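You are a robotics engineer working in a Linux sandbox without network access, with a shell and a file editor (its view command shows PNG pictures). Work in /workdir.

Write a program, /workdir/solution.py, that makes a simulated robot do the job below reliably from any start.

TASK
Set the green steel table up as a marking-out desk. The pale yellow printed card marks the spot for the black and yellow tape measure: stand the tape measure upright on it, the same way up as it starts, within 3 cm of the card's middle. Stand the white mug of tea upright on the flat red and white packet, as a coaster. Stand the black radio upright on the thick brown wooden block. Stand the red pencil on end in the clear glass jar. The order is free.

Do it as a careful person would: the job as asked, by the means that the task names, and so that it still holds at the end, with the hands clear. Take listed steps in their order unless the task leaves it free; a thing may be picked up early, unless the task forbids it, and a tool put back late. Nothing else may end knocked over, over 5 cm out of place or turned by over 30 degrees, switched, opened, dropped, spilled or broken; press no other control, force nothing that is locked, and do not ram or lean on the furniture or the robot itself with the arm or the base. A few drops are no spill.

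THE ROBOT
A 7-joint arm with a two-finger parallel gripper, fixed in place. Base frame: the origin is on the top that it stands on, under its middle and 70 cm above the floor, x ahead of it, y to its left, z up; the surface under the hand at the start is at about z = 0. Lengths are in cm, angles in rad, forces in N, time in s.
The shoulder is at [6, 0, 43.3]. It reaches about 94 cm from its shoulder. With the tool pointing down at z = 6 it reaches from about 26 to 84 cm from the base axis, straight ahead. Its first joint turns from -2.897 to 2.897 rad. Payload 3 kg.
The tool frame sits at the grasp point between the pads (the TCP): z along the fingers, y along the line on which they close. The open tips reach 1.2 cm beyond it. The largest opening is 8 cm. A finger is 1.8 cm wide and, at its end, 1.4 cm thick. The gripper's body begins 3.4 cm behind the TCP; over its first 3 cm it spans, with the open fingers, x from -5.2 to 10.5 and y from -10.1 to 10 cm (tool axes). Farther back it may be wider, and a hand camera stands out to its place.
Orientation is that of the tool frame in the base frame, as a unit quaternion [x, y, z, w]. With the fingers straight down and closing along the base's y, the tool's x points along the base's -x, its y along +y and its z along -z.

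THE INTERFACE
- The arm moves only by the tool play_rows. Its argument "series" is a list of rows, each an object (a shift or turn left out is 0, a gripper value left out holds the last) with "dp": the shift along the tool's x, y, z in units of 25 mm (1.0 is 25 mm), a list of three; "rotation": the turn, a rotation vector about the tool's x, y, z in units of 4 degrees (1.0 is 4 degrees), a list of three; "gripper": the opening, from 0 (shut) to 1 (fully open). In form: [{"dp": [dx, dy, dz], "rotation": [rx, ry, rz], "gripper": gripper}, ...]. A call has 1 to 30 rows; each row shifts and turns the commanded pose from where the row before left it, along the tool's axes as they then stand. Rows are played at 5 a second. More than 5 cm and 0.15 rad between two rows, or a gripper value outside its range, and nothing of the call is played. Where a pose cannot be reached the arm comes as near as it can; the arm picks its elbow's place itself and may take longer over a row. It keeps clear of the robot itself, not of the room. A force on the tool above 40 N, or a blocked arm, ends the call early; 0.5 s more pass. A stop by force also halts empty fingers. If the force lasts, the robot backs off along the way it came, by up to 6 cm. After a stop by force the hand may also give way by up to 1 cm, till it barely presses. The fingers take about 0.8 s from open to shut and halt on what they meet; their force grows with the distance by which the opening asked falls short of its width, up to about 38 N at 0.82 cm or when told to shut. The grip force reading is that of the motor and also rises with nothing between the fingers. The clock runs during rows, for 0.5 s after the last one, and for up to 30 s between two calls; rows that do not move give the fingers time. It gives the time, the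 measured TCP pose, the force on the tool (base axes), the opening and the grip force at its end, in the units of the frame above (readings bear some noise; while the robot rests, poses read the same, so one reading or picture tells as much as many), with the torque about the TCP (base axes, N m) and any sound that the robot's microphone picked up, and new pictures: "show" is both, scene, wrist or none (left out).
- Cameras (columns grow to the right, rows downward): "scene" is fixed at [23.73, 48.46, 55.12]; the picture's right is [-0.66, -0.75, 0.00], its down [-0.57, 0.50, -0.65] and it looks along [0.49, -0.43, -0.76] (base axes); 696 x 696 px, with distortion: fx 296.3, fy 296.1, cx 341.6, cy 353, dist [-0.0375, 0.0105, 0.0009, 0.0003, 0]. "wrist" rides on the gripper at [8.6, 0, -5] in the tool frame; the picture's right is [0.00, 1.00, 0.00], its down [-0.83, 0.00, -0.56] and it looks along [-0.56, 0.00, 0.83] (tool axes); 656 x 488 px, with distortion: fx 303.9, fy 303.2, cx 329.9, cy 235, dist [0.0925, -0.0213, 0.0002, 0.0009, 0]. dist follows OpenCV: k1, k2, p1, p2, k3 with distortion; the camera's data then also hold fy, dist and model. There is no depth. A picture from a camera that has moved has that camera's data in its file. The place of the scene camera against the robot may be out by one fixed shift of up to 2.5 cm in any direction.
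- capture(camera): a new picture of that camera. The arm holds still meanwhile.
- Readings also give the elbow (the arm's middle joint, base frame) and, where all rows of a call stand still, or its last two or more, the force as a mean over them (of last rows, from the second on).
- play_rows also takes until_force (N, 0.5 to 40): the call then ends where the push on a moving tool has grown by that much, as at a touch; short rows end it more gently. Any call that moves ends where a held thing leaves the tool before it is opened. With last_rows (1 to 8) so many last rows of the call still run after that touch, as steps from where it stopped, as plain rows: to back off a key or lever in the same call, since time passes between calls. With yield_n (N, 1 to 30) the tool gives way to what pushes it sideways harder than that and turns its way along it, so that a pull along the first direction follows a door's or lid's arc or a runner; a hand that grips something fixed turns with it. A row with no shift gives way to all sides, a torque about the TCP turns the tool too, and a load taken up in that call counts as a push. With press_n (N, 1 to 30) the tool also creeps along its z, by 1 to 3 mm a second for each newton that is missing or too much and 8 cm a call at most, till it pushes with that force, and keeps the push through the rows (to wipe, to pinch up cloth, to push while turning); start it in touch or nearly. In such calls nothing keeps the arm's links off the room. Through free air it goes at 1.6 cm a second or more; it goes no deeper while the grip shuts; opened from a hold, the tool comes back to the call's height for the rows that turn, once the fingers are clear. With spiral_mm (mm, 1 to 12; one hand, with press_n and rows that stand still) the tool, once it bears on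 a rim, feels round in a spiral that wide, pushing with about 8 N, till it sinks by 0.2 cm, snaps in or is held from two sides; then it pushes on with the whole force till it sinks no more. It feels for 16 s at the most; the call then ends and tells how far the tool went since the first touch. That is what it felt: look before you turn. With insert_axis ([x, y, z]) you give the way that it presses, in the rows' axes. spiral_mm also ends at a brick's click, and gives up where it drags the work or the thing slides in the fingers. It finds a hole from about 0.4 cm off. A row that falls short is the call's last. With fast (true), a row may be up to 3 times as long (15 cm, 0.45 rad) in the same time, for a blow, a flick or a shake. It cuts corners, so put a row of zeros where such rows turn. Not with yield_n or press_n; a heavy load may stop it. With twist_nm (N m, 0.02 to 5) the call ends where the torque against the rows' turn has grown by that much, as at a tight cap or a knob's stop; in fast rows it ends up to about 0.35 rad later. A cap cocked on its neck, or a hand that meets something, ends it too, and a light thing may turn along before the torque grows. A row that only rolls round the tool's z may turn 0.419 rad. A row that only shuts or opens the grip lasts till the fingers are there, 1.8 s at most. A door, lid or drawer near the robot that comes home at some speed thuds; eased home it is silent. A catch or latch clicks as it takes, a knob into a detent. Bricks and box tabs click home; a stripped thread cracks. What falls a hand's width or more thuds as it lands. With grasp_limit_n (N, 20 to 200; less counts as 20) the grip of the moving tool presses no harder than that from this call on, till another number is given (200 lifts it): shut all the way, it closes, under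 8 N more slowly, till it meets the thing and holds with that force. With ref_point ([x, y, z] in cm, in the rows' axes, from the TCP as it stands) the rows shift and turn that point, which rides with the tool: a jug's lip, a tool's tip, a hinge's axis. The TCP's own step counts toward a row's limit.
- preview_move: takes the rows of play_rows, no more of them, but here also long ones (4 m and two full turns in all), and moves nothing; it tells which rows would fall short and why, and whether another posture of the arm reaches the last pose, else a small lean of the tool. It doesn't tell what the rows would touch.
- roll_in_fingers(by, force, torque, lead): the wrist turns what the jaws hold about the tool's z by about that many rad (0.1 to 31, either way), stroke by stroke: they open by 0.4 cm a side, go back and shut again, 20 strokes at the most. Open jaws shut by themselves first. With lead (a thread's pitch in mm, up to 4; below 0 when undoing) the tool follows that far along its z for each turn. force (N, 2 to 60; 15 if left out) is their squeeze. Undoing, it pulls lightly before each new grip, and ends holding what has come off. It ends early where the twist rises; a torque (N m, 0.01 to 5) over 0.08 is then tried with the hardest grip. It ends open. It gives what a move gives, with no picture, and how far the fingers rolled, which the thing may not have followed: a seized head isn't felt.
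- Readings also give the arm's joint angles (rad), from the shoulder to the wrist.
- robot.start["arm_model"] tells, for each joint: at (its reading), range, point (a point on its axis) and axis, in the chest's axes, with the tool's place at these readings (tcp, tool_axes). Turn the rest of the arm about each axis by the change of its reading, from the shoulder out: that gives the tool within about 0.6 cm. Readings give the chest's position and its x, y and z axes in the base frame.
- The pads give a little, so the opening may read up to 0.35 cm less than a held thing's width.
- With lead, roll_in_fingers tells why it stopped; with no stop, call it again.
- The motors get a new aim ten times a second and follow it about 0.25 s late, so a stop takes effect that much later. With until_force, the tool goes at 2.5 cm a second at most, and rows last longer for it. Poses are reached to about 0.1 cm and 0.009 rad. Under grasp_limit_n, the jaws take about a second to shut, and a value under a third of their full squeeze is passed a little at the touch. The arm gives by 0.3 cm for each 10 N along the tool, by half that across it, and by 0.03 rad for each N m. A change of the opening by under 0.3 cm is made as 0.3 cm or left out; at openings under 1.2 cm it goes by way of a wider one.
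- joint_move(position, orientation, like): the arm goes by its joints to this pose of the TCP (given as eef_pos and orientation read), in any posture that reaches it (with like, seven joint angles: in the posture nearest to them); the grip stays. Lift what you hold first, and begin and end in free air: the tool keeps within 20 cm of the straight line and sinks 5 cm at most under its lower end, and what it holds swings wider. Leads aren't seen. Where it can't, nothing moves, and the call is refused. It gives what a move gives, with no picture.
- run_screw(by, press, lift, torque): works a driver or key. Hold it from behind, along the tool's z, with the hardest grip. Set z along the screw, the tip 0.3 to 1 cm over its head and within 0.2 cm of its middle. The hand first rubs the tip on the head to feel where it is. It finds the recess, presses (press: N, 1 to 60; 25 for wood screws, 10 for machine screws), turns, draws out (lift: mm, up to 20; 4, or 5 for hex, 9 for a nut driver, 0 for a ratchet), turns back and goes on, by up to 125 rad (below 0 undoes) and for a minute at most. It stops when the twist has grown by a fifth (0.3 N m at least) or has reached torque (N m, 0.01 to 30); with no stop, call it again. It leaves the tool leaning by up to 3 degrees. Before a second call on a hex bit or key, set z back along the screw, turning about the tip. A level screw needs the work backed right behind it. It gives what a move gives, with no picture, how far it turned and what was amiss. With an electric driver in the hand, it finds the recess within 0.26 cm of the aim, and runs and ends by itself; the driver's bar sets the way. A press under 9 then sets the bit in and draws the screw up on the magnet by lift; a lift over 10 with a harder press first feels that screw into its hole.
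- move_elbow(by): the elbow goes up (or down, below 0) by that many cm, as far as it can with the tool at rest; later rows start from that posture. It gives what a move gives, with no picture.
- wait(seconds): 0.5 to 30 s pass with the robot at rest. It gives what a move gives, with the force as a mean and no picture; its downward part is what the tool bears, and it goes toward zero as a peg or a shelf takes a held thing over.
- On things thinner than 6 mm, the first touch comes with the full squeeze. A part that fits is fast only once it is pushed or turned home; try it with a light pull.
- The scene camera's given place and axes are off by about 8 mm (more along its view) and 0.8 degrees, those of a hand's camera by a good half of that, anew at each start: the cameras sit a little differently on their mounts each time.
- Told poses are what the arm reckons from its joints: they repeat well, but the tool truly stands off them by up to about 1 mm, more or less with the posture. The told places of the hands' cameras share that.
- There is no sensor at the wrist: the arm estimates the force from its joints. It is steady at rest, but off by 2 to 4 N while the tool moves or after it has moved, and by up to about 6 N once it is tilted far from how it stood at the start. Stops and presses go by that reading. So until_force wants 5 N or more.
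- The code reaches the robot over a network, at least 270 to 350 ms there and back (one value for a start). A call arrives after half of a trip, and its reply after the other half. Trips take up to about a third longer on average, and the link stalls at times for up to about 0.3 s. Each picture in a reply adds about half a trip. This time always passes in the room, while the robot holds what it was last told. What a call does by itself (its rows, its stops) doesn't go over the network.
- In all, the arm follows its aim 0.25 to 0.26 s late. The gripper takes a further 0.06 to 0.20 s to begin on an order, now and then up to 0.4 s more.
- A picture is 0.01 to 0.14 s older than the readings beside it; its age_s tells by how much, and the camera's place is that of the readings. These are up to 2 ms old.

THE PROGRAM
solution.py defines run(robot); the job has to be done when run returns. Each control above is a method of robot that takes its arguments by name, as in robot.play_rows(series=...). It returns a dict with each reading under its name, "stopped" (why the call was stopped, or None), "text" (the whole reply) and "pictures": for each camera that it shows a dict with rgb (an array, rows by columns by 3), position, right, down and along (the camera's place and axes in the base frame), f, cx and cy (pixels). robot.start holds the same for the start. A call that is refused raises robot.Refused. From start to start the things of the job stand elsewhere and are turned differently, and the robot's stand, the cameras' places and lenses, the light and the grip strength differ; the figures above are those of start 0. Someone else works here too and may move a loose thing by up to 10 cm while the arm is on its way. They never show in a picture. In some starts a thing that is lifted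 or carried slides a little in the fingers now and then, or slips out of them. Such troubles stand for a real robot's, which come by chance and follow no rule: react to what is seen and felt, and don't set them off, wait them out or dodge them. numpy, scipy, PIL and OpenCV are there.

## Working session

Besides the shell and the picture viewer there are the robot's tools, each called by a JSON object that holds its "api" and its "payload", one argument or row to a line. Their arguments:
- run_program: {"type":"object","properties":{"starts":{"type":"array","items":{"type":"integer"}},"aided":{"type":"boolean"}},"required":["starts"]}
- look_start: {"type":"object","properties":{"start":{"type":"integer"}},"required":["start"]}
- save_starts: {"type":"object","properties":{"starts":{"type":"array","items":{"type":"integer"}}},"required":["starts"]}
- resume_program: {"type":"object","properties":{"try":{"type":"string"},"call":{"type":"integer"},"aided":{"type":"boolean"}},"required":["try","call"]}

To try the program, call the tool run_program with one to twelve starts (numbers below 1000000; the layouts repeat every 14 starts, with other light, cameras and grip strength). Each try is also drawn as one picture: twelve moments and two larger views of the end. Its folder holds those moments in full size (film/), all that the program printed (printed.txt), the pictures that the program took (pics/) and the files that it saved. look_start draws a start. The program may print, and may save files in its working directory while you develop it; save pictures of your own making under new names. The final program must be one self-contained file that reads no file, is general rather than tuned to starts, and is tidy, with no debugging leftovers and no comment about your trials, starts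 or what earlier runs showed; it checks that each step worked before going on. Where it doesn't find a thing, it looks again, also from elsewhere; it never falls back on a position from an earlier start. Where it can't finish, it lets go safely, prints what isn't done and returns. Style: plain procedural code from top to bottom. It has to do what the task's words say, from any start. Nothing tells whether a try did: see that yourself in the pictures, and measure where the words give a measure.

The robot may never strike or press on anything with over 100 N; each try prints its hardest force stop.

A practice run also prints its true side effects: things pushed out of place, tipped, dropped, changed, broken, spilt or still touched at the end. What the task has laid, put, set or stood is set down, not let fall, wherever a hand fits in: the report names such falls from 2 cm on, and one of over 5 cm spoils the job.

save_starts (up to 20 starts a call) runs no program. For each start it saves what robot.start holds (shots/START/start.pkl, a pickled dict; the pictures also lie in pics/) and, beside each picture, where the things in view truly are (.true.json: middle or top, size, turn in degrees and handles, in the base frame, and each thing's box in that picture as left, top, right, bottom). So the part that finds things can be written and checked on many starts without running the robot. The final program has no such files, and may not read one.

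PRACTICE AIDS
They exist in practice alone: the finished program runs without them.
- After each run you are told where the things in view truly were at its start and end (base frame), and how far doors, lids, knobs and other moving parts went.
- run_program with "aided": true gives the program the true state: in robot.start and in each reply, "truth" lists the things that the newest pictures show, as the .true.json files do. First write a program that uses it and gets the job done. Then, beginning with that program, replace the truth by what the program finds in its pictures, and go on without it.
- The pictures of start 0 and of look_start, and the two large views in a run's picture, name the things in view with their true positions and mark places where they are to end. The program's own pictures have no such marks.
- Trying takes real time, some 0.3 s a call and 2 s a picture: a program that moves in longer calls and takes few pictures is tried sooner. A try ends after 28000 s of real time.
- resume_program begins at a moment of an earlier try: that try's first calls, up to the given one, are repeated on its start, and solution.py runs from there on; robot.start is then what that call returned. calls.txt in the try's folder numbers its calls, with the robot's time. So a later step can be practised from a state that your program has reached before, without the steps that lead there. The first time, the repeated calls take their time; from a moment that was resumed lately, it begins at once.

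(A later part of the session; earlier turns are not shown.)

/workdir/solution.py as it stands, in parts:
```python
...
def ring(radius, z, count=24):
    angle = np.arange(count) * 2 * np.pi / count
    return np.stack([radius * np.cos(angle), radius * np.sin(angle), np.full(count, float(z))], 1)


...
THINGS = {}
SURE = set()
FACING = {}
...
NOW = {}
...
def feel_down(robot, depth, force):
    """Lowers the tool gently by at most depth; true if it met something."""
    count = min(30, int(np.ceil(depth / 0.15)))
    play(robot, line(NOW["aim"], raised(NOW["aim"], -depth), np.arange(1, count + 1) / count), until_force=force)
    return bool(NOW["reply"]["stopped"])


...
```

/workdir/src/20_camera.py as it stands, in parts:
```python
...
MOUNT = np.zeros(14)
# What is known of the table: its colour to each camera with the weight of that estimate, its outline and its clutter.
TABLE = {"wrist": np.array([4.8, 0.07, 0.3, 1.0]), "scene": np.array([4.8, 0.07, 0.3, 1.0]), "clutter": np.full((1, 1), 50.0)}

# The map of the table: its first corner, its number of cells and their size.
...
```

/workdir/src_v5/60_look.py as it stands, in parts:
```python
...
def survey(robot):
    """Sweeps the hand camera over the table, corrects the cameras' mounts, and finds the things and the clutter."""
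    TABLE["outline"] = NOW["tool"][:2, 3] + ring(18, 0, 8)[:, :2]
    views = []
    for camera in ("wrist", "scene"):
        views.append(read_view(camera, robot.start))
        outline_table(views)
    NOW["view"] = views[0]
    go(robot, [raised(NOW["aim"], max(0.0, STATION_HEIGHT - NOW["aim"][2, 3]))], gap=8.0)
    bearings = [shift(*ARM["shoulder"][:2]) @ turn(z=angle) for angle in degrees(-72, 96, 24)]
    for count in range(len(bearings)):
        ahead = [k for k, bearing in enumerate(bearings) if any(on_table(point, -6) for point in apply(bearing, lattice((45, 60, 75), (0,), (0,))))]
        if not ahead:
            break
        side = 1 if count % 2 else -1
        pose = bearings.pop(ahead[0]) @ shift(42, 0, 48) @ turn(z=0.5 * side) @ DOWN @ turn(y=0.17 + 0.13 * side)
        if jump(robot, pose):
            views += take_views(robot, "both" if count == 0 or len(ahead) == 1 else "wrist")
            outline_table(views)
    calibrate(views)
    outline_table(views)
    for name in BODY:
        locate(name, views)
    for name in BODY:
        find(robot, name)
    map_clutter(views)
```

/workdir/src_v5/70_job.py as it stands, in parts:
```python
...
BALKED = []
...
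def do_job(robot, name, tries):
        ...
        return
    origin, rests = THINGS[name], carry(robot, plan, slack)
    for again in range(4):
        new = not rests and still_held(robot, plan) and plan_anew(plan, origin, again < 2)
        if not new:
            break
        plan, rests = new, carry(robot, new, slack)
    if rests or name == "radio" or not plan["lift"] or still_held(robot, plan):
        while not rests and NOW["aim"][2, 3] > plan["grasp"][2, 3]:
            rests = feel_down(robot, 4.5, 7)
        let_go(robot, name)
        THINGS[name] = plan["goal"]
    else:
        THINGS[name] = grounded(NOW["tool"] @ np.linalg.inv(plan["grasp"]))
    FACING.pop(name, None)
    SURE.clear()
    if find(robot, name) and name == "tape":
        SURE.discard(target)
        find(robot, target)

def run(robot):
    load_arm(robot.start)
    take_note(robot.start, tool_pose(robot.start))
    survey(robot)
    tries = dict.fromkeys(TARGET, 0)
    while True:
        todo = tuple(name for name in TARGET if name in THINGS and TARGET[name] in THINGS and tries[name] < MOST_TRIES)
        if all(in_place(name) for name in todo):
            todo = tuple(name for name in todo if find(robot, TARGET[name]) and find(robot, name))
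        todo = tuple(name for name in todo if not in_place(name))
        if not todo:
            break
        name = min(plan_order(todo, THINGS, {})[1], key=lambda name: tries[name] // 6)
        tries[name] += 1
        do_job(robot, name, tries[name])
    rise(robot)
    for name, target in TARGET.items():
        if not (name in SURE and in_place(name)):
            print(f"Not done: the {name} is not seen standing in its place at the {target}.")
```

{"api": "run_program", "payload": {
  "starts": [165,166,167,168,169,170,171,172,173,174,175,176]
}}

```text
start 165: the program ran to its end; ended at 315 s after 105 calls; force stops 0; side effects: none; picture: runs/026_start165/film.png
truly, at the start (base frame, cm): tape measure middle [42.3, -42.5, 3.3], turned 0.0 degrees; job card middle [45.0, -37.0, 0.0], turned 0.0 degrees; mug middle [65.7, -54.1, 4.8], turned 86.0 degrees; disc packet middle [62.6, -26.3, 1.3], turned 117.0 degrees; radio middle [35.4, 4.0, 9.6], turned 157.0 degrees; timber offcut middle [63.7, 12.7, 3.0], turned 81.0 degrees; carpenter pencil middle [50.6, -19.0, 0.4], turned -59.0 degrees; brush jar top [39.0, -23.0, 0.4], turned -125.0 degrees
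truly, at the end (base frame, cm): tape measure middle [45.1, -37.0, 3.4], turned 0.0 degrees; job card middle [45.0, -37.0, 0.0], turned 0.0 degrees; mug middle [62.1, -24.5, 7.2], turned 97.0 degrees; disc packet middle [62.6, -26.3, 1.2], turned 117.0 degrees; radio middle [64.1, 12.5, 15.6], turned -100.0 degrees; timber offcut middle [63.7, 12.7, 3.0], turned 81.0 degrees; carpenter pencil middle [38.9, -23.0, 5.9], turned -164.0 degrees; brush jar top [39.0, -23.0, 0.4], turned -125.0 degrees; brush jar middle [39.0, -23.0, 4.5], turned -125.0 degrees; radio tuning knob middle [57.3, 3.7, 11.6], turned to 0.0 degrees (shut 0.0, open 270.0)
truly, parts that move: radio volume knob turns from 0 (shut) to 270 (open) degrees: 0 at the start, 0 to 0 on the way, 0 at the end; radio tuning knob turns from 0 (shut) to 270 (open) degrees: 0 at the start, 0 to 0 on the way, 0 at the end

start 166: the program ran to its end; ended at 326 s after 118 calls; force stops 0; side effects: none; picture: runs/026_start166/film.png
truly, at the start (base frame, cm): tape measure middle [21.9, -62.7, 3.3], turned 0.0 degrees; job card middle [25.3, -38.1, 0.0], turned 64.0 degrees; mug middle [44.3, -63.2, 4.8], turned -38.0 degrees; disc packet middle [44.6, -45.4, 1.3], turned 41.0 degrees; radio middle [29.0, 9.3, 9.6], turned -178.0 degrees; timber offcut middle [67.0, 12.7, 3.0], turned -38.0 degrees; carpenter pencil middle [46.2, -15.7, 0.4], turned 177.0 degrees; brush jar top [67.1, -27.8, 0.4], turned 115.0 degrees
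truly, at the end (base frame, cm): tape measure middle [25.4, -38.0, 3.4], turned 4.0 degrees; job card middle [25.3, -38.1, 0.0], turned 64.0 degrees; mug middle [46.1, -46.0, 7.2], turned -17.0 degrees; disc packet middle [44.6, -45.4, 1.2], turned 41.0 degrees; radio middle [67.4, 12.8, 15.6], turned 142.0 degrees; timber offcut middle [67.0, 12.7, 3.0], turned -38.0 degrees; carpenter pencil middle [67.2, -27.6, 5.9], turned 80.0 degrees; brush jar top [67.1, -27.8, 0.4], turned 114.0 degrees; brush jar middle [67.1, -27.8, 4.5], turned 114.0 degrees
truly, parts that move: radio volume knob turns from 0 (shut) to 270 (open) degrees: 0 at the start, 0 to 0 on the way, 0 at the end; radio tuning knob turns from 0 (shut) to 270 (open) degrees: 0 at the start, 0 to 0 on the way, 0 at the end

start 167: the program ran to its end; ended at 315 s after 110 calls; force stops 0; side effects: none; picture: runs/026_start167/film.png
truly, at the start (base frame, cm): tape measure middle [41.8, -64.8, 3.3], turned 0.0 degrees; job card middle [43.3, -54.8, 0.0], turned -62.0 degrees; mug middle [62.9, -62.5, 4.8], turned 155.0 degrees; disc packet middle [64.0, -43.1, 1.3], turned 23.0 degrees; radio middle [35.3, -6.3, 9.6], turned -4.0 degrees; timber offcut middle [71.7, 4.8, 3.0], turned 170.0 degrees; carpenter pencil middle [69.4, -29.8, 0.4], turned 34.0 degrees; brush jar top [47.4, -20.6, 0.4], turned 114.0 degrees; radio tuning knob middle [44.8, -12.1, 5.6], turned to 0.0 degrees (shut 0.0, open 270.0); radio volume knob middle [40.1, -11.8, 5.6], turned to 0.0 degrees (shut 0.0, open 270.0)
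truly, at the end (base frame, cm): tape measure middle [43.3, -54.8, 3.4], turned -1.0 degrees; job card middle [43.3, -54.8, 0.0], turned -62.0 degrees; mug middle [62.3, -43.2, 7.2], turned 170.0 degrees; disc packet middle [64.0, -43.1, 1.2], turned 23.0 degrees; radio middle [70.7, 6.2, 15.6], turned -19.0 degrees; timber offcut middle [71.7, 4.8, 3.0], turned 170.0 degrees; carpenter pencil middle [47.4, -20.8, 5.9], turned -93.0 degrees; brush jar top [47.4, -20.6, 0.4], turned 114.0 degrees; brush jar middle [47.4, -20.6, 4.5], turned 114.0 degrees
truly, parts that move: radio tuning knob turns from 0 (shut) to 270 (open) degrees: 0 at the start, 0 to 0 on the way, 0 at the end; radio volume knob turns from 0 (shut) to 270 (open) degrees: 0 at the start, 0 to 0 on the way, 0 at the end

start 168: the program ran to its end; ended at 341 s after 117 calls; force stops 0; side effects: none; picture: runs/026_start168/film.png
truly, at the start (base frame, cm): tape measure middle [36.1, -13.2, 3.3], turned -45.0 degrees; job card middle [38.6, 11.3, 0.0], turned -102.0 degrees; mug middle [46.8, -5.3, 4.8], turned 98.0 degrees; disc packet middle [57.6, 7.4, 1.3], turned 50.0 degrees; radio middle [64.3, 43.1, 9.6], turned -45.0 degrees; timber offcut middle [86.1, 19.7, 3.0], turned -45.0 degrees; carpenter pencil middle [49.1, 18.6, 0.4], turned 153.0 degrees; brush jar top [66.4, 16.5, 0.4], turned 6.0 degrees; radio volume knob middle [64.4, 35.8, 5.6], turned to 0.0 degrees (shut 0.0, open 270.0); radio tuning knob middle [67.7, 32.5, 5.6], turned to 0.0 degrees (shut 0.0, open 270.0); brush jar middle [66.4, 16.5, 4.5], turned 6.0 degrees
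truly, at the end (base frame, cm): tape measure middle [38.7, 11.4, 3.4], turned 4.0 degrees; job card middle [38.6, 11.3, 0.0], turned -102.0 degrees; mug middle [56.8, 9.1, 7.2], turned 128.0 degrees; disc packet middle [57.6, 7.4, 1.2], turned 50.0 degrees; radio middle [86.9, 19.9, 15.6], turned -45.0 degrees; timber offcut middle [86.1, 19.7, 3.0], turned -45.0 degrees; carpenter pencil middle [67.0, 16.9, 5.9], turned 37.0 degrees; brush jar top [66.4, 16.5, 0.4], turned 6.0 degrees; radio volume knob middle [86.9, 12.6, 11.6], turned to 0.0 degrees (shut 0.0, open 270.0); brush jar middle [66.4, 16.5, 4.5], turned 6.0 degrees; radio tuning knob middle [90.2, 9.3, 11.6], turned to 0.0 degrees (shut 0.0, open 270.0)
truly, parts that move: radio volume knob turns from 0 (shut) to 270 (open) degrees: 0 at the start, 0 to 0 on the way, 0 at the end; radio tuning knob turns from 0 (shut) to 270 (open) degrees: 0 at the start, 0 to 0 on the way, 0 at the end

start 169: the program ran to its end; ended at 411 s after 143 calls; force stops 0; side effects: none; picture: runs/026_start169/film.png
truly, at the start (base frame, cm): tape measure middle [32.1, -64.9, 3.3], turned 0.0 degrees; job card middle [51.3, -39.7, 0.0], turned 2.0 degrees; mug middle [62.7, -58.4, 4.8], turned 34.0 degrees; disc packet middle [44.7, -27.4, 1.3], turned 177.0 degrees; radio middle [36.6, 10.7, 9.6], turned -65.0 degrees; timber offcut middle [62.8, -3.1, 3.0], turned 81.0 degrees; carpenter pencil middle [25.8, -28.3, 0.4], turned -14.0 degrees; brush jar top [35.0, -13.2, 0.4], turned 62.0 degrees; radio tuning knob middle [36.0, -0.4, 5.6], turned to 0.0 degrees (shut 0.0, open 270.0); radio volume knob middle [34.1, 3.8, 5.6], turned to 0.0 degrees (shut 0.0, open 270.0); brush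 jar middle [35.0, -13.2, 4.5], turned 62.0 degrees
truly, at the end (base frame, cm): tape measure middle [51.3, -39.7, 3.4], turned 32.0 degrees; job card middle [51.3, -39.7, 0.0], turned 2.0 degrees; mug middle [45.4, -25.7, 7.2], turned 58.0 degrees; disc packet middle [44.7, -27.4, 1.2], turned 177.0 degrees; radio middle [63.2, -2.9, 15.6], turned -99.0 degrees; timber offcut middle [62.8, -3.1, 3.0], turned 81.0 degrees; carpenter pencil middle [35.2, -13.3, 5.9], turned -60.0 degrees; brush jar top [35.0, -13.2, 0.4], turned 62.0 degrees; radio tuning knob middle [56.6, -11.9, 11.6], turned to 0.0 degrees (shut 0.0, open 270.0); radio volume knob middle [57.3, -7.3, 11.6], turned to 0.0 degrees (shut 0.0, open 270.0); brush jar middle [35.0, -13.2, 4.5], turned 62.0 degrees
truly, parts that move: radio tuning knob turns from 0 (shut) to 270 (open) degrees: 0 at the start, 0 to 0 on the way, 0 at the end; radio volume knob turns from 0 (shut) to 270 (open) degrees: 0 at the start, 0 to 0 on the way, 0 at the end

start 170: the program ran to its end; ended at 330 s after 121 calls; force stops 0; side effects: none; picture: runs/026_start170/film.png
truly, at the start (base frame, cm): tape measure middle [90.4, -3.7, 3.3], turned 45.0 degrees; job card middle [74.0, 11.5, 0.0], turned -9.0 degrees; mug middle [86.6, 2.8, 4.8], turned -139.0 degrees; disc packet middle [79.8, 30.5, 1.3], turned 150.0 degrees; radio middle [25.2, 28.0, 9.6], turned 123.0 degrees; timber offcut middle [48.1, 60.2, 3.0], turned 96.0 degrees; carpenter pencil middle [62.7, 34.3, 0.4], turned 88.0 degrees; brush jar top [64.7, 45.9, 0.4], turned -133.0 degrees; long timber middle [28.2, -19.9, 1.3], turned 46.0 degrees; long timber middle [39.5, -31.2, 1.3], turned 46.0 degrees
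truly, at the end (base frame, cm): tape measure middle [73.8, 11.7, 3.4], turned 96.0 degrees; job card middle [74.0, 11.5, 0.0], turned -9.0 degrees; mug middle [79.9, 28.6, 7.2], turned -76.0 degrees; disc packet middle [79.8, 30.5, 1.2], turned 150.0 degrees; radio middle [47.2, 60.1, 15.6], turned 96.0 degrees; timber offcut middle [48.1, 60.2, 3.0], turned 96.0 degrees; carpenter pencil middle [64.6, 46.0, 5.9], turned -67.0 degrees; brush jar top [64.7, 45.9, 0.4], turned -133.0 degrees; radio volume knob middle [51.8, 65.8, 11.6], turned to 0.0 degrees (shut 0.0, open 270.0); brush jar middle [64.7, 45.9, 4.5], turned -133.0 degrees; radio tuning knob middle [51.3, 70.5, 11.6], turned to 0.0 degrees (shut 0.0, open 270.0)
truly, parts that move: radio volume knob turns from 0 (shut) to 270 (open) degrees: 0 at the start, 0 to 0 on the way, 0 at the end; radio tuning knob turns from 0 (shut) to 270 (open) degrees: 0 at the start, 0 to 0 on the way, 0 at the end

start 171: the program ran to its end; ended at 351 s after 121 calls; force stops 0; side effects: none; picture: runs/026_start171/film.png
truly, at the start (base frame, cm): tape measure middle [84.1, -10.9, 3.3], turned 45.0 degrees; job card middle [67.3, 8.3, 0.0], turned 53.0 degrees; mug middle [86.2, 9.4, 4.8], turned -49.0 degrees; disc packet middle [72.3, 30.9, 1.3], turned -155.0 degrees; radio middle [22.7, 23.7, 9.6], turned -98.0 degrees; timber offcut middle [39.5, 57.8, 3.0], turned -14.0 degrees; carpenter pencil middle [55.2, 17.5, 0.4], turned 92.0 degrees; brush jar top [55.6, 35.3, 0.4], turned -29.0 degrees; brush jar middle [55.6, 35.3, 4.5], turned -29.0 degrees
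truly, at the end (base frame, cm): tape measure middle [67.4, 8.5, 3.4], turned 53.0 degrees; job card middle [67.3, 8.3, 0.0], turned 53.0 degrees; mug middle [73.6, 29.9, 7.2], turned -35.0 degrees; disc packet middle [72.3, 30.9, 1.2], turned -155.0 degrees; radio middle [39.6, 57.9, 15.6], turned -15.0 degrees; timber offcut middle [39.5, 57.8, 3.0], turned -14.0 degrees; carpenter pencil middle [55.5, 35.3, 5.9], turned -143.0 degrees; brush jar top [55.5, 35.4, 0.4], turned -28.0 degrees; radio tuning knob middle [47.8, 50.5, 11.6], turned to 0.0 degrees (shut 0.0, open 270.0); brush jar middle [55.5, 35.4, 4.5], turned -28.0 degrees; radio volume knob middle [43.3, 51.6, 11.6], turned to 0.0 degrees (shut 0.0, open 270.0)
truly, parts that move: radio volume knob turns from 0 (shut) to 270 (open) degrees: 0 at the start, 0 to 0 on the way, 0 at the end; radio tuning knob turns from 0 (shut) to 270 (open) degrees: 0 at the start, 0 to 0 on the way, 0 at the end

start 172: the program ran to its end; ended at 377 s after 128 calls; force stops 0; side effects: none; picture: runs/026_start172/film.png
truly, at the start (base frame, cm): tape measure middle [54.4, -58.4, 3.3], turned 0.0 degrees; job card middle [47.7, -41.0, 0.0], turned -91.0 degrees; mug middle [75.3, -59.6, 4.8], turned 124.0 degrees; disc packet middle [62.5, -38.2, 1.3], turned -86.0 degrees; radio middle [41.9, 12.1, 9.6], turned -174.0 degrees; timber offcut middle [74.1, -5.2, 3.0], turned 105.0 degrees; carpenter pencil middle [39.2, -19.7, 0.4], turned 80.0 degrees; brush jar top [57.6, -15.2, 0.4], turned 83.0 degrees; radio volume knob middle [36.2, 16.7, 5.6], turned to 0.0 degrees (shut 0.0, open 270.0)
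truly, at the end (base frame, cm): tape measure middle [47.9, -40.9, 3.4], turned -1.0 degrees; job card middle [47.7, -41.0, 0.0], turned -91.0 degrees; mug middle [62.6, -36.3, 7.2], turned 112.0 degrees; disc packet middle [62.5, -38.2, 1.2], turned -86.0 degrees; radio middle [73.9, -5.1, 15.6], turned 105.0 degrees; timber offcut middle [74.1, -5.2, 3.0], turned 105.0 degrees; carpenter pencil middle [57.7, -15.1, 5.9], turned 90.0 degrees; brush jar top [57.6, -15.2, 0.4], turned 83.0 degrees; brush jar middle [57.6, -15.2, 4.5], turned 83.0 degrees
truly, parts that move: radio volume knob turns from 0 (shut) to 270 (open) degrees: 0 at the start, 0 to 0 on the way, 0 at the end; radio tuning knob turns from 0 (shut) to 270 (open) degrees: 159.9 at the start, 159.9 to 159.9 on the way, 159.9 at the end

start 173: the program ran to its end; ended at 376 s after 126 calls; force stops 0; side effects: none; picture: runs/026_start173/film.png
truly, at the start (base frame, cm): tape measure middle [47.2, 16.6, 3.3], turned 0.0 degrees; job card middle [27.0, 30.7, 0.0], turned 92.0 degrees; mug middle [31.8, 10.3, 4.8], turned 14.0 degrees; disc packet middle [43.8, 37.6, 1.3], turned -118.0 degrees; radio middle [15.0, 75.9, 9.6], turned 0.0 degrees; timber offcut middle [47.0, 74.7, 3.0], turned 0.0 degrees; carpenter pencil middle [25.6, 43.9, 0.4], turned 165.0 degrees; brush jar top [38.5, 54.9, 0.4], turned 178.0 degrees; long timber middle [-34.5, 40.7, 1.3], turned 1.0 degrees; long timber middle [-34.5, 56.7, 1.3], turned 1.0 degrees; long timber middle [-34.5, 24.7, 1.3], turned 1.0 degrees
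truly, at the end (base frame, cm): tape measure middle [27.1, 30.7, 3.4], turned 31.0 degrees; job card middle [27.0, 30.7, 0.0], turned 92.0 degrees; mug middle [45.5, 38.3, 7.2], turned 15.0 degrees; disc packet middle [43.8, 37.6, 1.2], turned -118.0 degrees; radio middle [47.2, 74.6, 15.6], turned 0.0 degrees; timber offcut middle [47.0, 74.7, 3.0], turned 0.0 degrees; carpenter pencil middle [38.3, 54.0, 5.9], turned -104.0 degrees; brush jar top [38.5, 54.9, 0.4], turned 178.0 degrees; radio volume knob middle [52.4, 69.4, 11.6], turned to 0.0 degrees (shut 0.0, open 270.0); radio tuning knob middle [57.1, 69.4, 11.6], turned to 0.0 degrees (shut 0.0, open 270.0); brush jar middle [38.5, 54.9, 4.5], turned 178.0 degrees
truly, parts that move: radio volume knob turns from 0 (shut) to 270 (open) degrees: 0 at the start, 0 to 0 on the way, 0 at the end; radio tuning knob turns from 0 (shut) to 270 (open) degrees: 0 at the start, 0 to 0 on the way, 0 at the end

start 174: the program ran to its end; ended at 347 s after 125 calls; force stops 0; side effects: none; picture: runs/026_start174/film.png
truly, at the start (base frame, cm): tape measure middle [76.3, -8.0, 3.3], turned 45.0 degrees; job card middle [72.9, 15.9, 0.0], turned 43.0 degrees; mug middle [90.6, 11.7, 4.8], turned 172.0 degrees; disc packet middle [81.4, 31.9, 1.3], turned 45.0 degrees; radio middle [30.1, 32.9, 9.6], turned -41.0 degrees; timber offcut middle [42.7, 55.9, 3.0], turned -19.0 degrees; carpenter pencil middle [63.1, 25.7, 0.4], turned 168.0 degrees; brush jar top [61.3, 39.2, 0.4], turned -66.0 degrees; radio volume knob middle [30.7, 25.6, 5.6], turned to 0.0 degrees (shut 0.0, open 270.0); radio tuning knob middle [34.2, 22.5, 5.6], turned to 0.0 degrees (shut 0.0, open 270.0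)
truly, at the end (base frame, cm): tape measure middle [72.9, 15.9, 3.4], turned 58.0 degrees; job card middle [72.9, 15.9, 0.0], turned 43.0 degrees; mug middle [79.6, 32.0, 7.2], turned -176.0 degrees; disc packet middle [81.4, 31.9, 1.2], turned 45.0 degrees; radio middle [42.9, 56.6, 15.6], turned -20.0 degrees; timber offcut middle [42.7, 55.8, 3.0], turned -19.0 degrees; carpenter pencil middle [61.2, 39.7, 5.9], turned -60.0 degrees; brush jar top [61.3, 39.2, 0.4], turned -66.0 degrees; radio tuning knob middle [50.4, 48.4, 11.6], turned to 0.0 degrees (shut 0.0, open 270.0); radio volume knob middle [46.0, 50.0, 11.6], turned to 0.0 degrees (shut 0.0, open 270.0); brush jar middle [61.3, 39.2, 4.5], turned -66.0 degrees
truly, parts that move: radio volume knob turns from 0 (shut) to 270 (open) degrees: 0 at the start, 0 to 0 on the way, 0 at the end; radio tuning knob turns from 0 (shut) to 270 (open) degrees: 0 at the start, 0 to 0 on the way, 0 at the end

start 175: the program ran to its end; ended at 472 s after 173 calls; force stops 0; side effects: none; picture: runs/026_start175/film.png
truly, at the start (base frame, cm): tape measure middle [15.0, -26.5, 3.3], turned -45.0 degrees; job card middle [61.1, -15.1, 0.0], turned 168.0 degrees; mug middle [33.6, -37.9, 4.8], turned 117.0 degrees; disc packet middle [45.0, -24.3, 1.3], turned 77.0 degrees; radio middle [60.0, 32.3, 9.6], turned 128.0 degrees; timber offcut middle [88.2, 7.6, 3.0], turned -45.0 degrees; carpenter pencil middle [53.6, 15.7, 0.4], turned -101.0 degrees; brush jar top [62.6, 9.3, 0.4], turned -108.0 degrees; brush jar middle [62.6, 9.3, 4.5], turned -108.0 degrees
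truly, at the end (base frame, cm): tape measure middle [61.1, -15.2, 3.4], turned 3.0 degrees; job card middle [61.1, -15.1, 0.0], turned 168.0 degrees; mug middle [43.5, -23.1, 7.2], turned 136.0 degrees; disc packet middle [45.1, -24.3, 1.2], turned 77.0 degrees; radio middle [88.6, 6.0, 15.6], turned 131.0 degrees; timber offcut middle [88.2, 7.6, 3.0], turned -45.0 degrees; carpenter pencil middle [62.7, 9.3, 5.9], turned 36.0 degrees; brush jar top [62.6, 9.3, 0.4], turned -108.0 degrees; brush jar middle [62.6, 9.3, 4.5], turned -108.0 degrees

start 176: the program ran to its end; ended at 355 s after 117 calls; force stops 0; side effects: none; picture: runs/026_start176/film.png
truly, at the start (base frame, cm): tape measure middle [43.5, -46.8, 3.3], turned 0.0 degrees; job card middle [46.4, -33.1, 0.0], turned 154.0 degrees; mug middle [44.4, -57.1, 4.8], turned -3.0 degrees; disc packet middle [66.6, -54.9, 1.3], turned -130.0 degrees; radio middle [40.0, 7.6, 9.6], turned -41.0 degrees; timber offcut middle [69.6, 7.0, 3.0], turned 112.0 degrees; carpenter pencil middle [62.3, -35.7, 0.4], turned 45.0 degrees; brush jar top [56.2, -18.1, 0.4], turned -65.0 degrees; brush jar middle [56.2, -18.1, 4.5], turned -65.0 degrees; radio tuning knob middle [44.0, -2.8, 5.6], turned to 0.0 degrees (shut 0.0, open 270.0)
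truly, at the end (base frame, cm): tape measure middle [46.4, -33.1, 3.4], turned 4.0 degrees; job card middle [46.4, -33.1, 0.0], turned 154.0 degrees; mug middle [68.2, -54.6, 7.2], turned 7.0 degrees; disc packet middle [66.6, -54.9, 1.2], turned -130.0 degrees; radio middle [70.1, 7.2, 15.6], turned -68.0 degrees; timber offcut middle [69.6, 7.0, 3.0], turned 112.0 degrees; carpenter pencil middle [56.3, -17.9, 5.9], turned -118.0 degrees; brush jar top [56.2, -18.1, 0.4], turned -65.0 degrees; radio tuning knob middle [69.0, -3.8, 11.6], turned to 0.0 degrees (shut 0.0, open 270.0); brush jar middle [56.2, -18.1, 4.5], turned -65.0 degrees; radio volume knob middle [67.3, 0.5, 11.6], turned to 0.0 degrees (shut 0.0, open 270.0)
truly, parts that move: radio tuning knob turns from 0 (shut) to 270 (open) degrees: 0 at the start, 0 to 0 on the way, 0 at the end; radio volume knob turns from 0 (shut) to 270 (open) degrees: 0 at the start, 0 to 0 on the way, 0 at the end
```

```bash
cd /workdir; python3 rep.py 026 | cut -c1-900; cat runs/026_start*/printed.txt | head; cat rep.py
```

```text
165 : pencil->jar c5.3 dz-0.05 OK | mug->packet c2.8 dz0.11 OK | radio->block c3.8 dz0.11 OK | tape->card c0.4 dz1.85 OK |
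166 : pencil->jar c3.3 dz-0.19 OK | mug->packet c2.0 dz0.18 OK | radio->block c7.8 dz0.25 OK | tape->card c0.6 dz-0.01 OK |
167 : pencil->jar c3.9 {LOCATE pencil False} dz-0.08 OK | mug->packet c5.9 dz0.60 OK | radio->block c2.8 dz0.58 OK | tape->card c0.5 dz0.01 OK |
168 : pencil->jar c3.5 {LOCATE pencil False} dz0.14 OK | mug->packet c1.8 dz0.15 OK | radio->block c3.4 {track(side) mug UNSURE q0.63 s0.97 (57.9 7.8 2.5 y128)} dz-0.27 OK | tape->card c0.8 dz-0.01 OK |
169 : pencil->jar c4.5 {LOCATE pencil False} dz0.61 OK | tape->card c0.5 SLID NOCARRY dz1.52 ANEW None len4 dz0.05 FAIL | tape->card c0.4 dz0.00 OK | mug->packet c2.1 dz0.20 OK | radio->block c2.0 dz-0.28 OK |
170 : pencil->jar c4.5 dz0.11 OK | radio->block c1.8 dz-0.15 OK | mug->packet c3.3 dz0.11 OK | tape->card c4.3 dz0.00 OK |
171 : pencil->jar c3.6 dz0.40 OK | mug->packet c1.8 dz0.19 OK | radio->block c4.5 dz-0.27 OK | tape->card c0.9 dz-0.07 OK |
172 : pencil->jar c3.7 dz-0.13 OK | PLAN NONE of 0 mug->None c7.0 dz0.02 FAIL | mug->packet c7.8 dz0.62 OK | radio->block c1.6 dz-0.29 OK | tape->card c0.5 dz-0.02 OK |
173 : pencil->jar c3.4 nopick FAIL | pencil->jar c3.6 {LOCATE pencil False} dz0.07 OK | radio->block c5.9 dz-0.46 OK | tape->card c0.5 dz0.00 OK | mug->packet c3.6 dz0.17 OK |
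174 : pencil->jar c6.2 dz0.25 OK | mug->packet c6.6 dz0.13 OK | radio->block c0.7 dz-0.19 OK | tape->card c0.5 dz-0.02 OK |
175 : radio->block c3.4 dz0.48 OK | pencil->jar c6.4 SLID NOCARRY dz-0.90 ANEW None len8 dz-0.64 FAIL | pencil->jar c3.7 dz-0.47 OK | mug->packet c1.7 dz0.14 OK | tape->card c1.2 SLID NOCARRY dz1.49 ANEW None len6 dz0.06 FAIL | tape->card c0.4 dz0.00 OK |
176 : pencil->jar c3.8 nopick FAIL | pencil->jar c5.1 dz-0.18 OK | mug->packet c2.5 dz0.15 OK | radio->block c1.6 dz-0.28 OK | tape->card c0.5 dz-0.01 OK |
# compact report of dev.txt for a run
import sys,glob,re
for f in sorted(glob.glob(f'/workdir/runs/{sys.argv[1]}_start*/dev.txt'),key=lambda f:int(re.search(r'start(\d+)',f)[1])):
    if len(sys.argv)>2 and re.search(r'start(\d+)',f)[1] not in sys.argv[2:]: continue
    out=[]; surveyed=False
    for l in open(f):
        l=l.rstrip()
        if l.startswith('PLAN'): surveyed=True
        if l.startswith('   #'):
            if 'REFUSED' in l or 'preview' in l or ('stopped' in l and 'changed by as much' not in l) or 'short' in l: out.append('['+re.sub(r' q \[.*?\]','',l.strip())[:190]+']')
        elif l.startswith('PLAN'): out.append(' '.join(l.split()[1:3]) if 'NONE' not in l else l)
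        elif l.startswith('JOB'): out.append('OK' if 'True' in l else 'FAIL'); out.append('|')
        elif l.startswith('PICK'): out+=['nopick'] if 'False' in l else []
        elif l.startswith('CARRY'): out.append(('dz' if 'True' in l else 'NOCARRY dz')+l.split()[-1])
        elif l.startswith('  track'):
            if 'UNSURE' in l or 'side' in l: out.append('{'+l.strip()+'}')
        elif l.startswith('  LOCATE'):
            if 'False' in l: out.append('{'+l.strip()+'}')
        elif not l.startswith('MOUNT'): out.append(l)
    print(re.search(r'start(\d+)',f)[1],':',' '.join(out))
```

View /workdir/runs/026_start175/film.png

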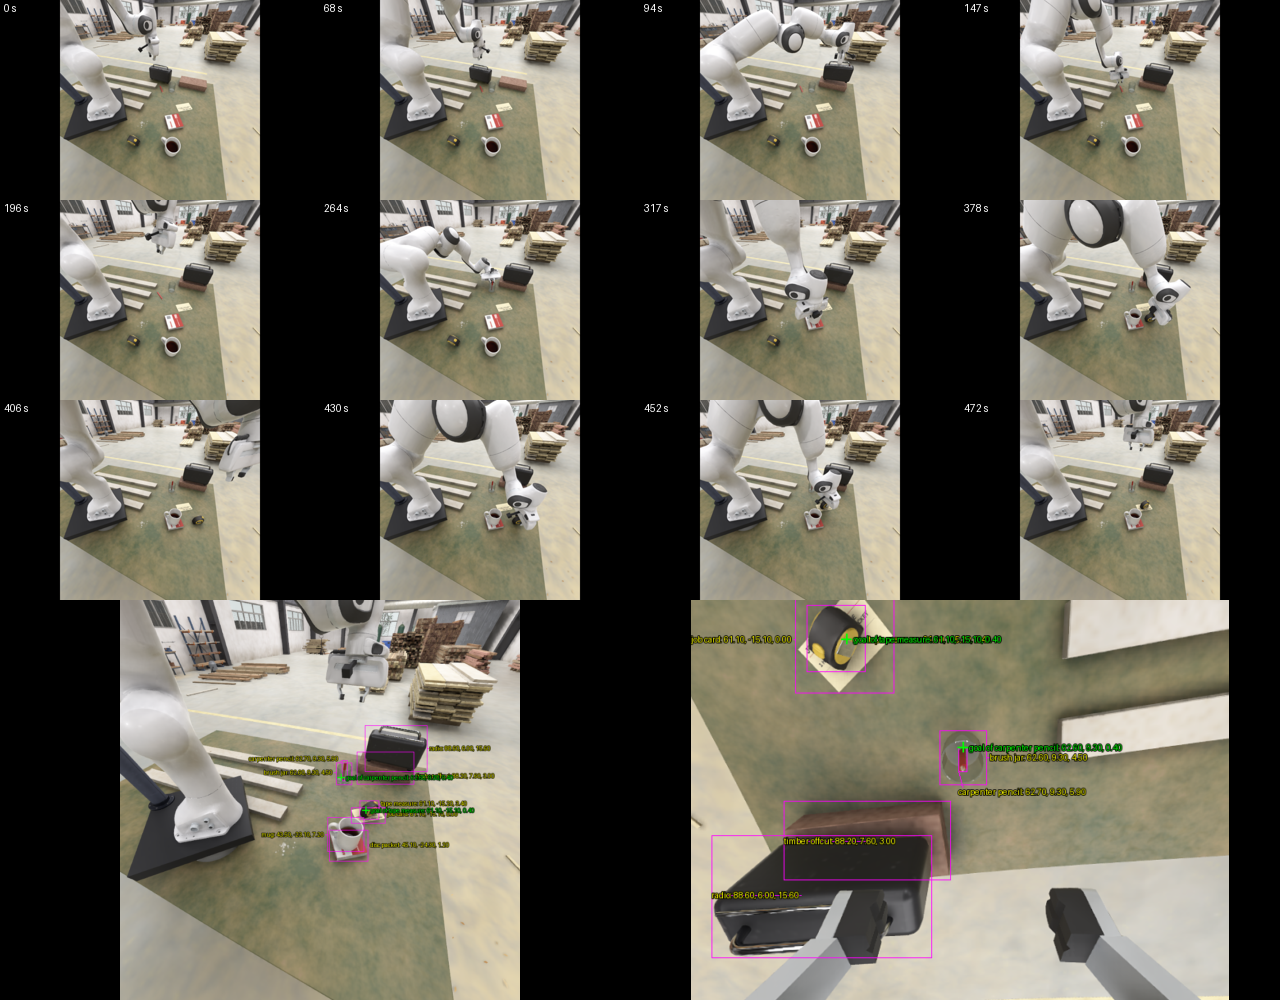

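```bash
cd /workdir && python3 - <<'E'
def sub(f,a,b):
    s=open(f).read(); assert s.count(a)==1,(f,a,s.count(a)); open(f,'w').write(s.replace(a,b))
sub('src/20_camera.py','''TABLE = {"wrist": np.array([4.8, 0.07, 0.3, 1.0]), "scene": np.array([4.8, 0.07, 0.3, 1.0]), "clutter": np.full((1, 1), 50.0)}
''','''TABLE = {}
GREEN_PAINT = np.array([4.8, 0.07, 0.3, 1.0])
''')
sub('src/60_look.py','''    TABLE["outline"] = NOW["tool"][:2, 3] + ring(18, 0, 8)[:, :2]
    views = []
''','''    TABLE.update(wrist=GREEN_PAINT, scene=GREEN_PAINT, clutter=np.full((1, 1), 50.0),
                 outline=NOW["tool"][:2, 3] + ring(18, 0, 8)[:, :2])
    MOUNT[:] = 0.0
    views = []
''')
sub('src/70_job.py','''def run(robot):
    load_arm''','''def run(robot):
    for memory in (NOW, THINGS, SURE, FACING, BALKED):
        memory.clear()
    load_arm''')
sub('src/70_job.py','''        while not rests and NOW["aim"][2, 3] > plan["grasp"][2, 3]:
            rests = feel_down(robot, 4.5, 7)
''','''        for _ in range(12):
            rests = rests or NOW["aim"][2, 3] < plan["grasp"][2, 3] or feel_down(robot, 4.5, 7)
''')
E
./mk.sh final; awk 'length>120{print FILENAME":"FNR": "length": "$0}' src/[0-8]*.py; python3 - <<'E'
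import ast,re,collections
s=open('/workdir/solution.py').read(); t=ast.parse(s)
names=[n.name for n in t.body if isinstance(n,ast.FunctionDef)]+[x.id for n in t.body if isinstance(n,ast.Assign) for tg in n.targets for x in ast.walk(tg) if isinstance(x,ast.Name)]
c=collections.Counter(x.id for x in ast.walk(t) if isinstance(x,ast.Name) and isinstance(x.ctx,ast.Load))
print('unused',[n for n in names if not c[n]])
for f in t.body:
    if isinstance(f,ast.FunctionDef):
        used={x.id for x in ast.walk(f) if isinstance(x,ast.Name) and isinstance(x.ctx,ast.Load)}
        st={x.id for x in ast.walk(f) if isinstance(x,ast.Name) and isinstance(x.ctx,ast.Store)}|{a.arg for a in f.args.args}
        if st-used-{'_'}: print(f.name,'unused locals',st-used-{'_'})
        sh=st&set(names)
        if sh: print(f.name,'shadows',sh)
E
```

```text
1501 ../solution.py
src/20_camera.py:81: 128:     view = dict(camera=camera, lens=lens, pose=pose, effect=mount_effect(camera, pose, reply), tool=tool_pose(reply), free=free)
src/25_shapes.py:13: 122: MUG_HANDLE = np.array([(4.9, 0, 8.1), (6, 0, 8), (6.9, 0, 7), (7.1, 0, 5.7), (6.8, 0, 4.4), (5.9, 0, 3.1), (4.9, 0, 2.6)])
src/25_shapes.py:91: 121:     """Seeks the thing's edge across its outline: the points in sight, their ways, and the edge's offset and strength."""
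src/25_shapes.py:121: 123:         nudges = np.array([pose @ nudge @ np.linalg.inv(pose) for nudge in (shift(x=0.01), shift(y=0.01), turn(z=0.0015))])
src/25_shapes.py:142: 127:             filled = (1.7 + np.sum(shown * np.clip(pixel_values(likeness(view, name), inner) + 0.6, 0, 1))) / (2 + shown.sum())
src/27_track.py:30: 122:                 score += evidence(view, free, pale, apply(turned, lattice((5.6, 5.9, 6.2), (-0.15, 0.15), (0.4,)))).sum(1)
src/27_track.py:56: 126:     score = sum(evidence(view, unhidden(view, "pencil", THINGS, 0.0), np.maximum(likeness(view, "pencil"), 0), points).mean(1)
src/27_track.py:120: 122:     return {name for name, pose in THINGS.items() if name not in before or not near(before[name], pose, slack, slack / 5)}
src/27_track.py:152: 121:     return room_distance(raised(pose, 1.0)[:3, 3], THINGS, ("pencil", "card", "tape" if name == "card" else "jar")) < 2.3
src/27_track.py:156: 123:     cells = np.clip(np.round((points[..., :2] - CORNER) / (2 * CELL)), 0, np.array(TABLE["clutter"].shape) - 1).astype(int)
src/40_plan.py:51: 123:             grasp = turn(z=end) @ shift(4.4 + np.sin(lean), 0, tip_depth(lean) + 0.17) @ turn(y=lean) @ turn(z=flip) @ DOWN
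src/40_plan.py:145: 122:     """Bends a plan's way round what lies on the table; notes its length, and for how many steps it is over bare table."""
src/40_plan.py:170: 124:         room = clearance(poses[reached], joints[reached], things, name, None if grasps is None else grasps[reached], target)
src/40_plan.py:171: 123:         cost[reached] = np.where(room > LEAST_ROOM, strain(joints[reached]) + 0.8 * np.maximum(2.2 - room, 0) ** 2, np.inf)
src/40_plan.py:234: 125:         costs = [plan["cost"] + (lift - LOW) * FALL_COST[name] * (6 + plan["length"] * (1 - plan["step"])) for plan in plans]
src/40_plan.py:280: 122:     for choices, yaws, slide in ((grasp_choices(name), degrees(-90, 90, 45), False), (slide_choices(name), (0.0,), True)):
src/40_plan.py:292: 126:     """The cost of the easiest order of the jobs, the pencil early, and that order; known holds what is worked out already."""
src/60_look.py:49: 122:     return cv2.pointPolygonTest(TABLE["outline"].astype(np.float32), [float(value) for value in point[:2]], True) > margin
src/60_look.py:81: 148:         ahead = [k for k, bearing in enumerate(bearings) if any(on_table(point, -6) for point in apply(bearing, lattice((45, 60, 75), (0,), (0,))))]
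src/70_job.py:68: 122:         NOW["unladen"] - NOW["reply"]["contact_force"][2] > 6 or fit(name, pose, take_views(robot, "wrist"), {})[1] > 0.5)
src/70_job.py:103: 122:     in_sight = [share for share, pose in zip(SHARES, swing(plan, SHARES, plan["low"])) if target and share <= plan["step"]
src/70_job.py:110: 127:     if target and plan["step"] and has_slid(robot, plan) or not carry_along(robot, plan, plan["step"], 1, plan["lift"], slack):
src/70_job.py:143: 121:     plans = plans or plan_carry(here, THINGS, None, [(origin, 4.0), *free_spots(name, THINGS, (0.0,))], not plan["lift"])
unused ['run']
ring shadows {'radius'}
paint shadows {'outline'}
table_points shadows {'outline'}
match_blotches shadows {'fit'}
standing_pencil shadows {'feet'}
```

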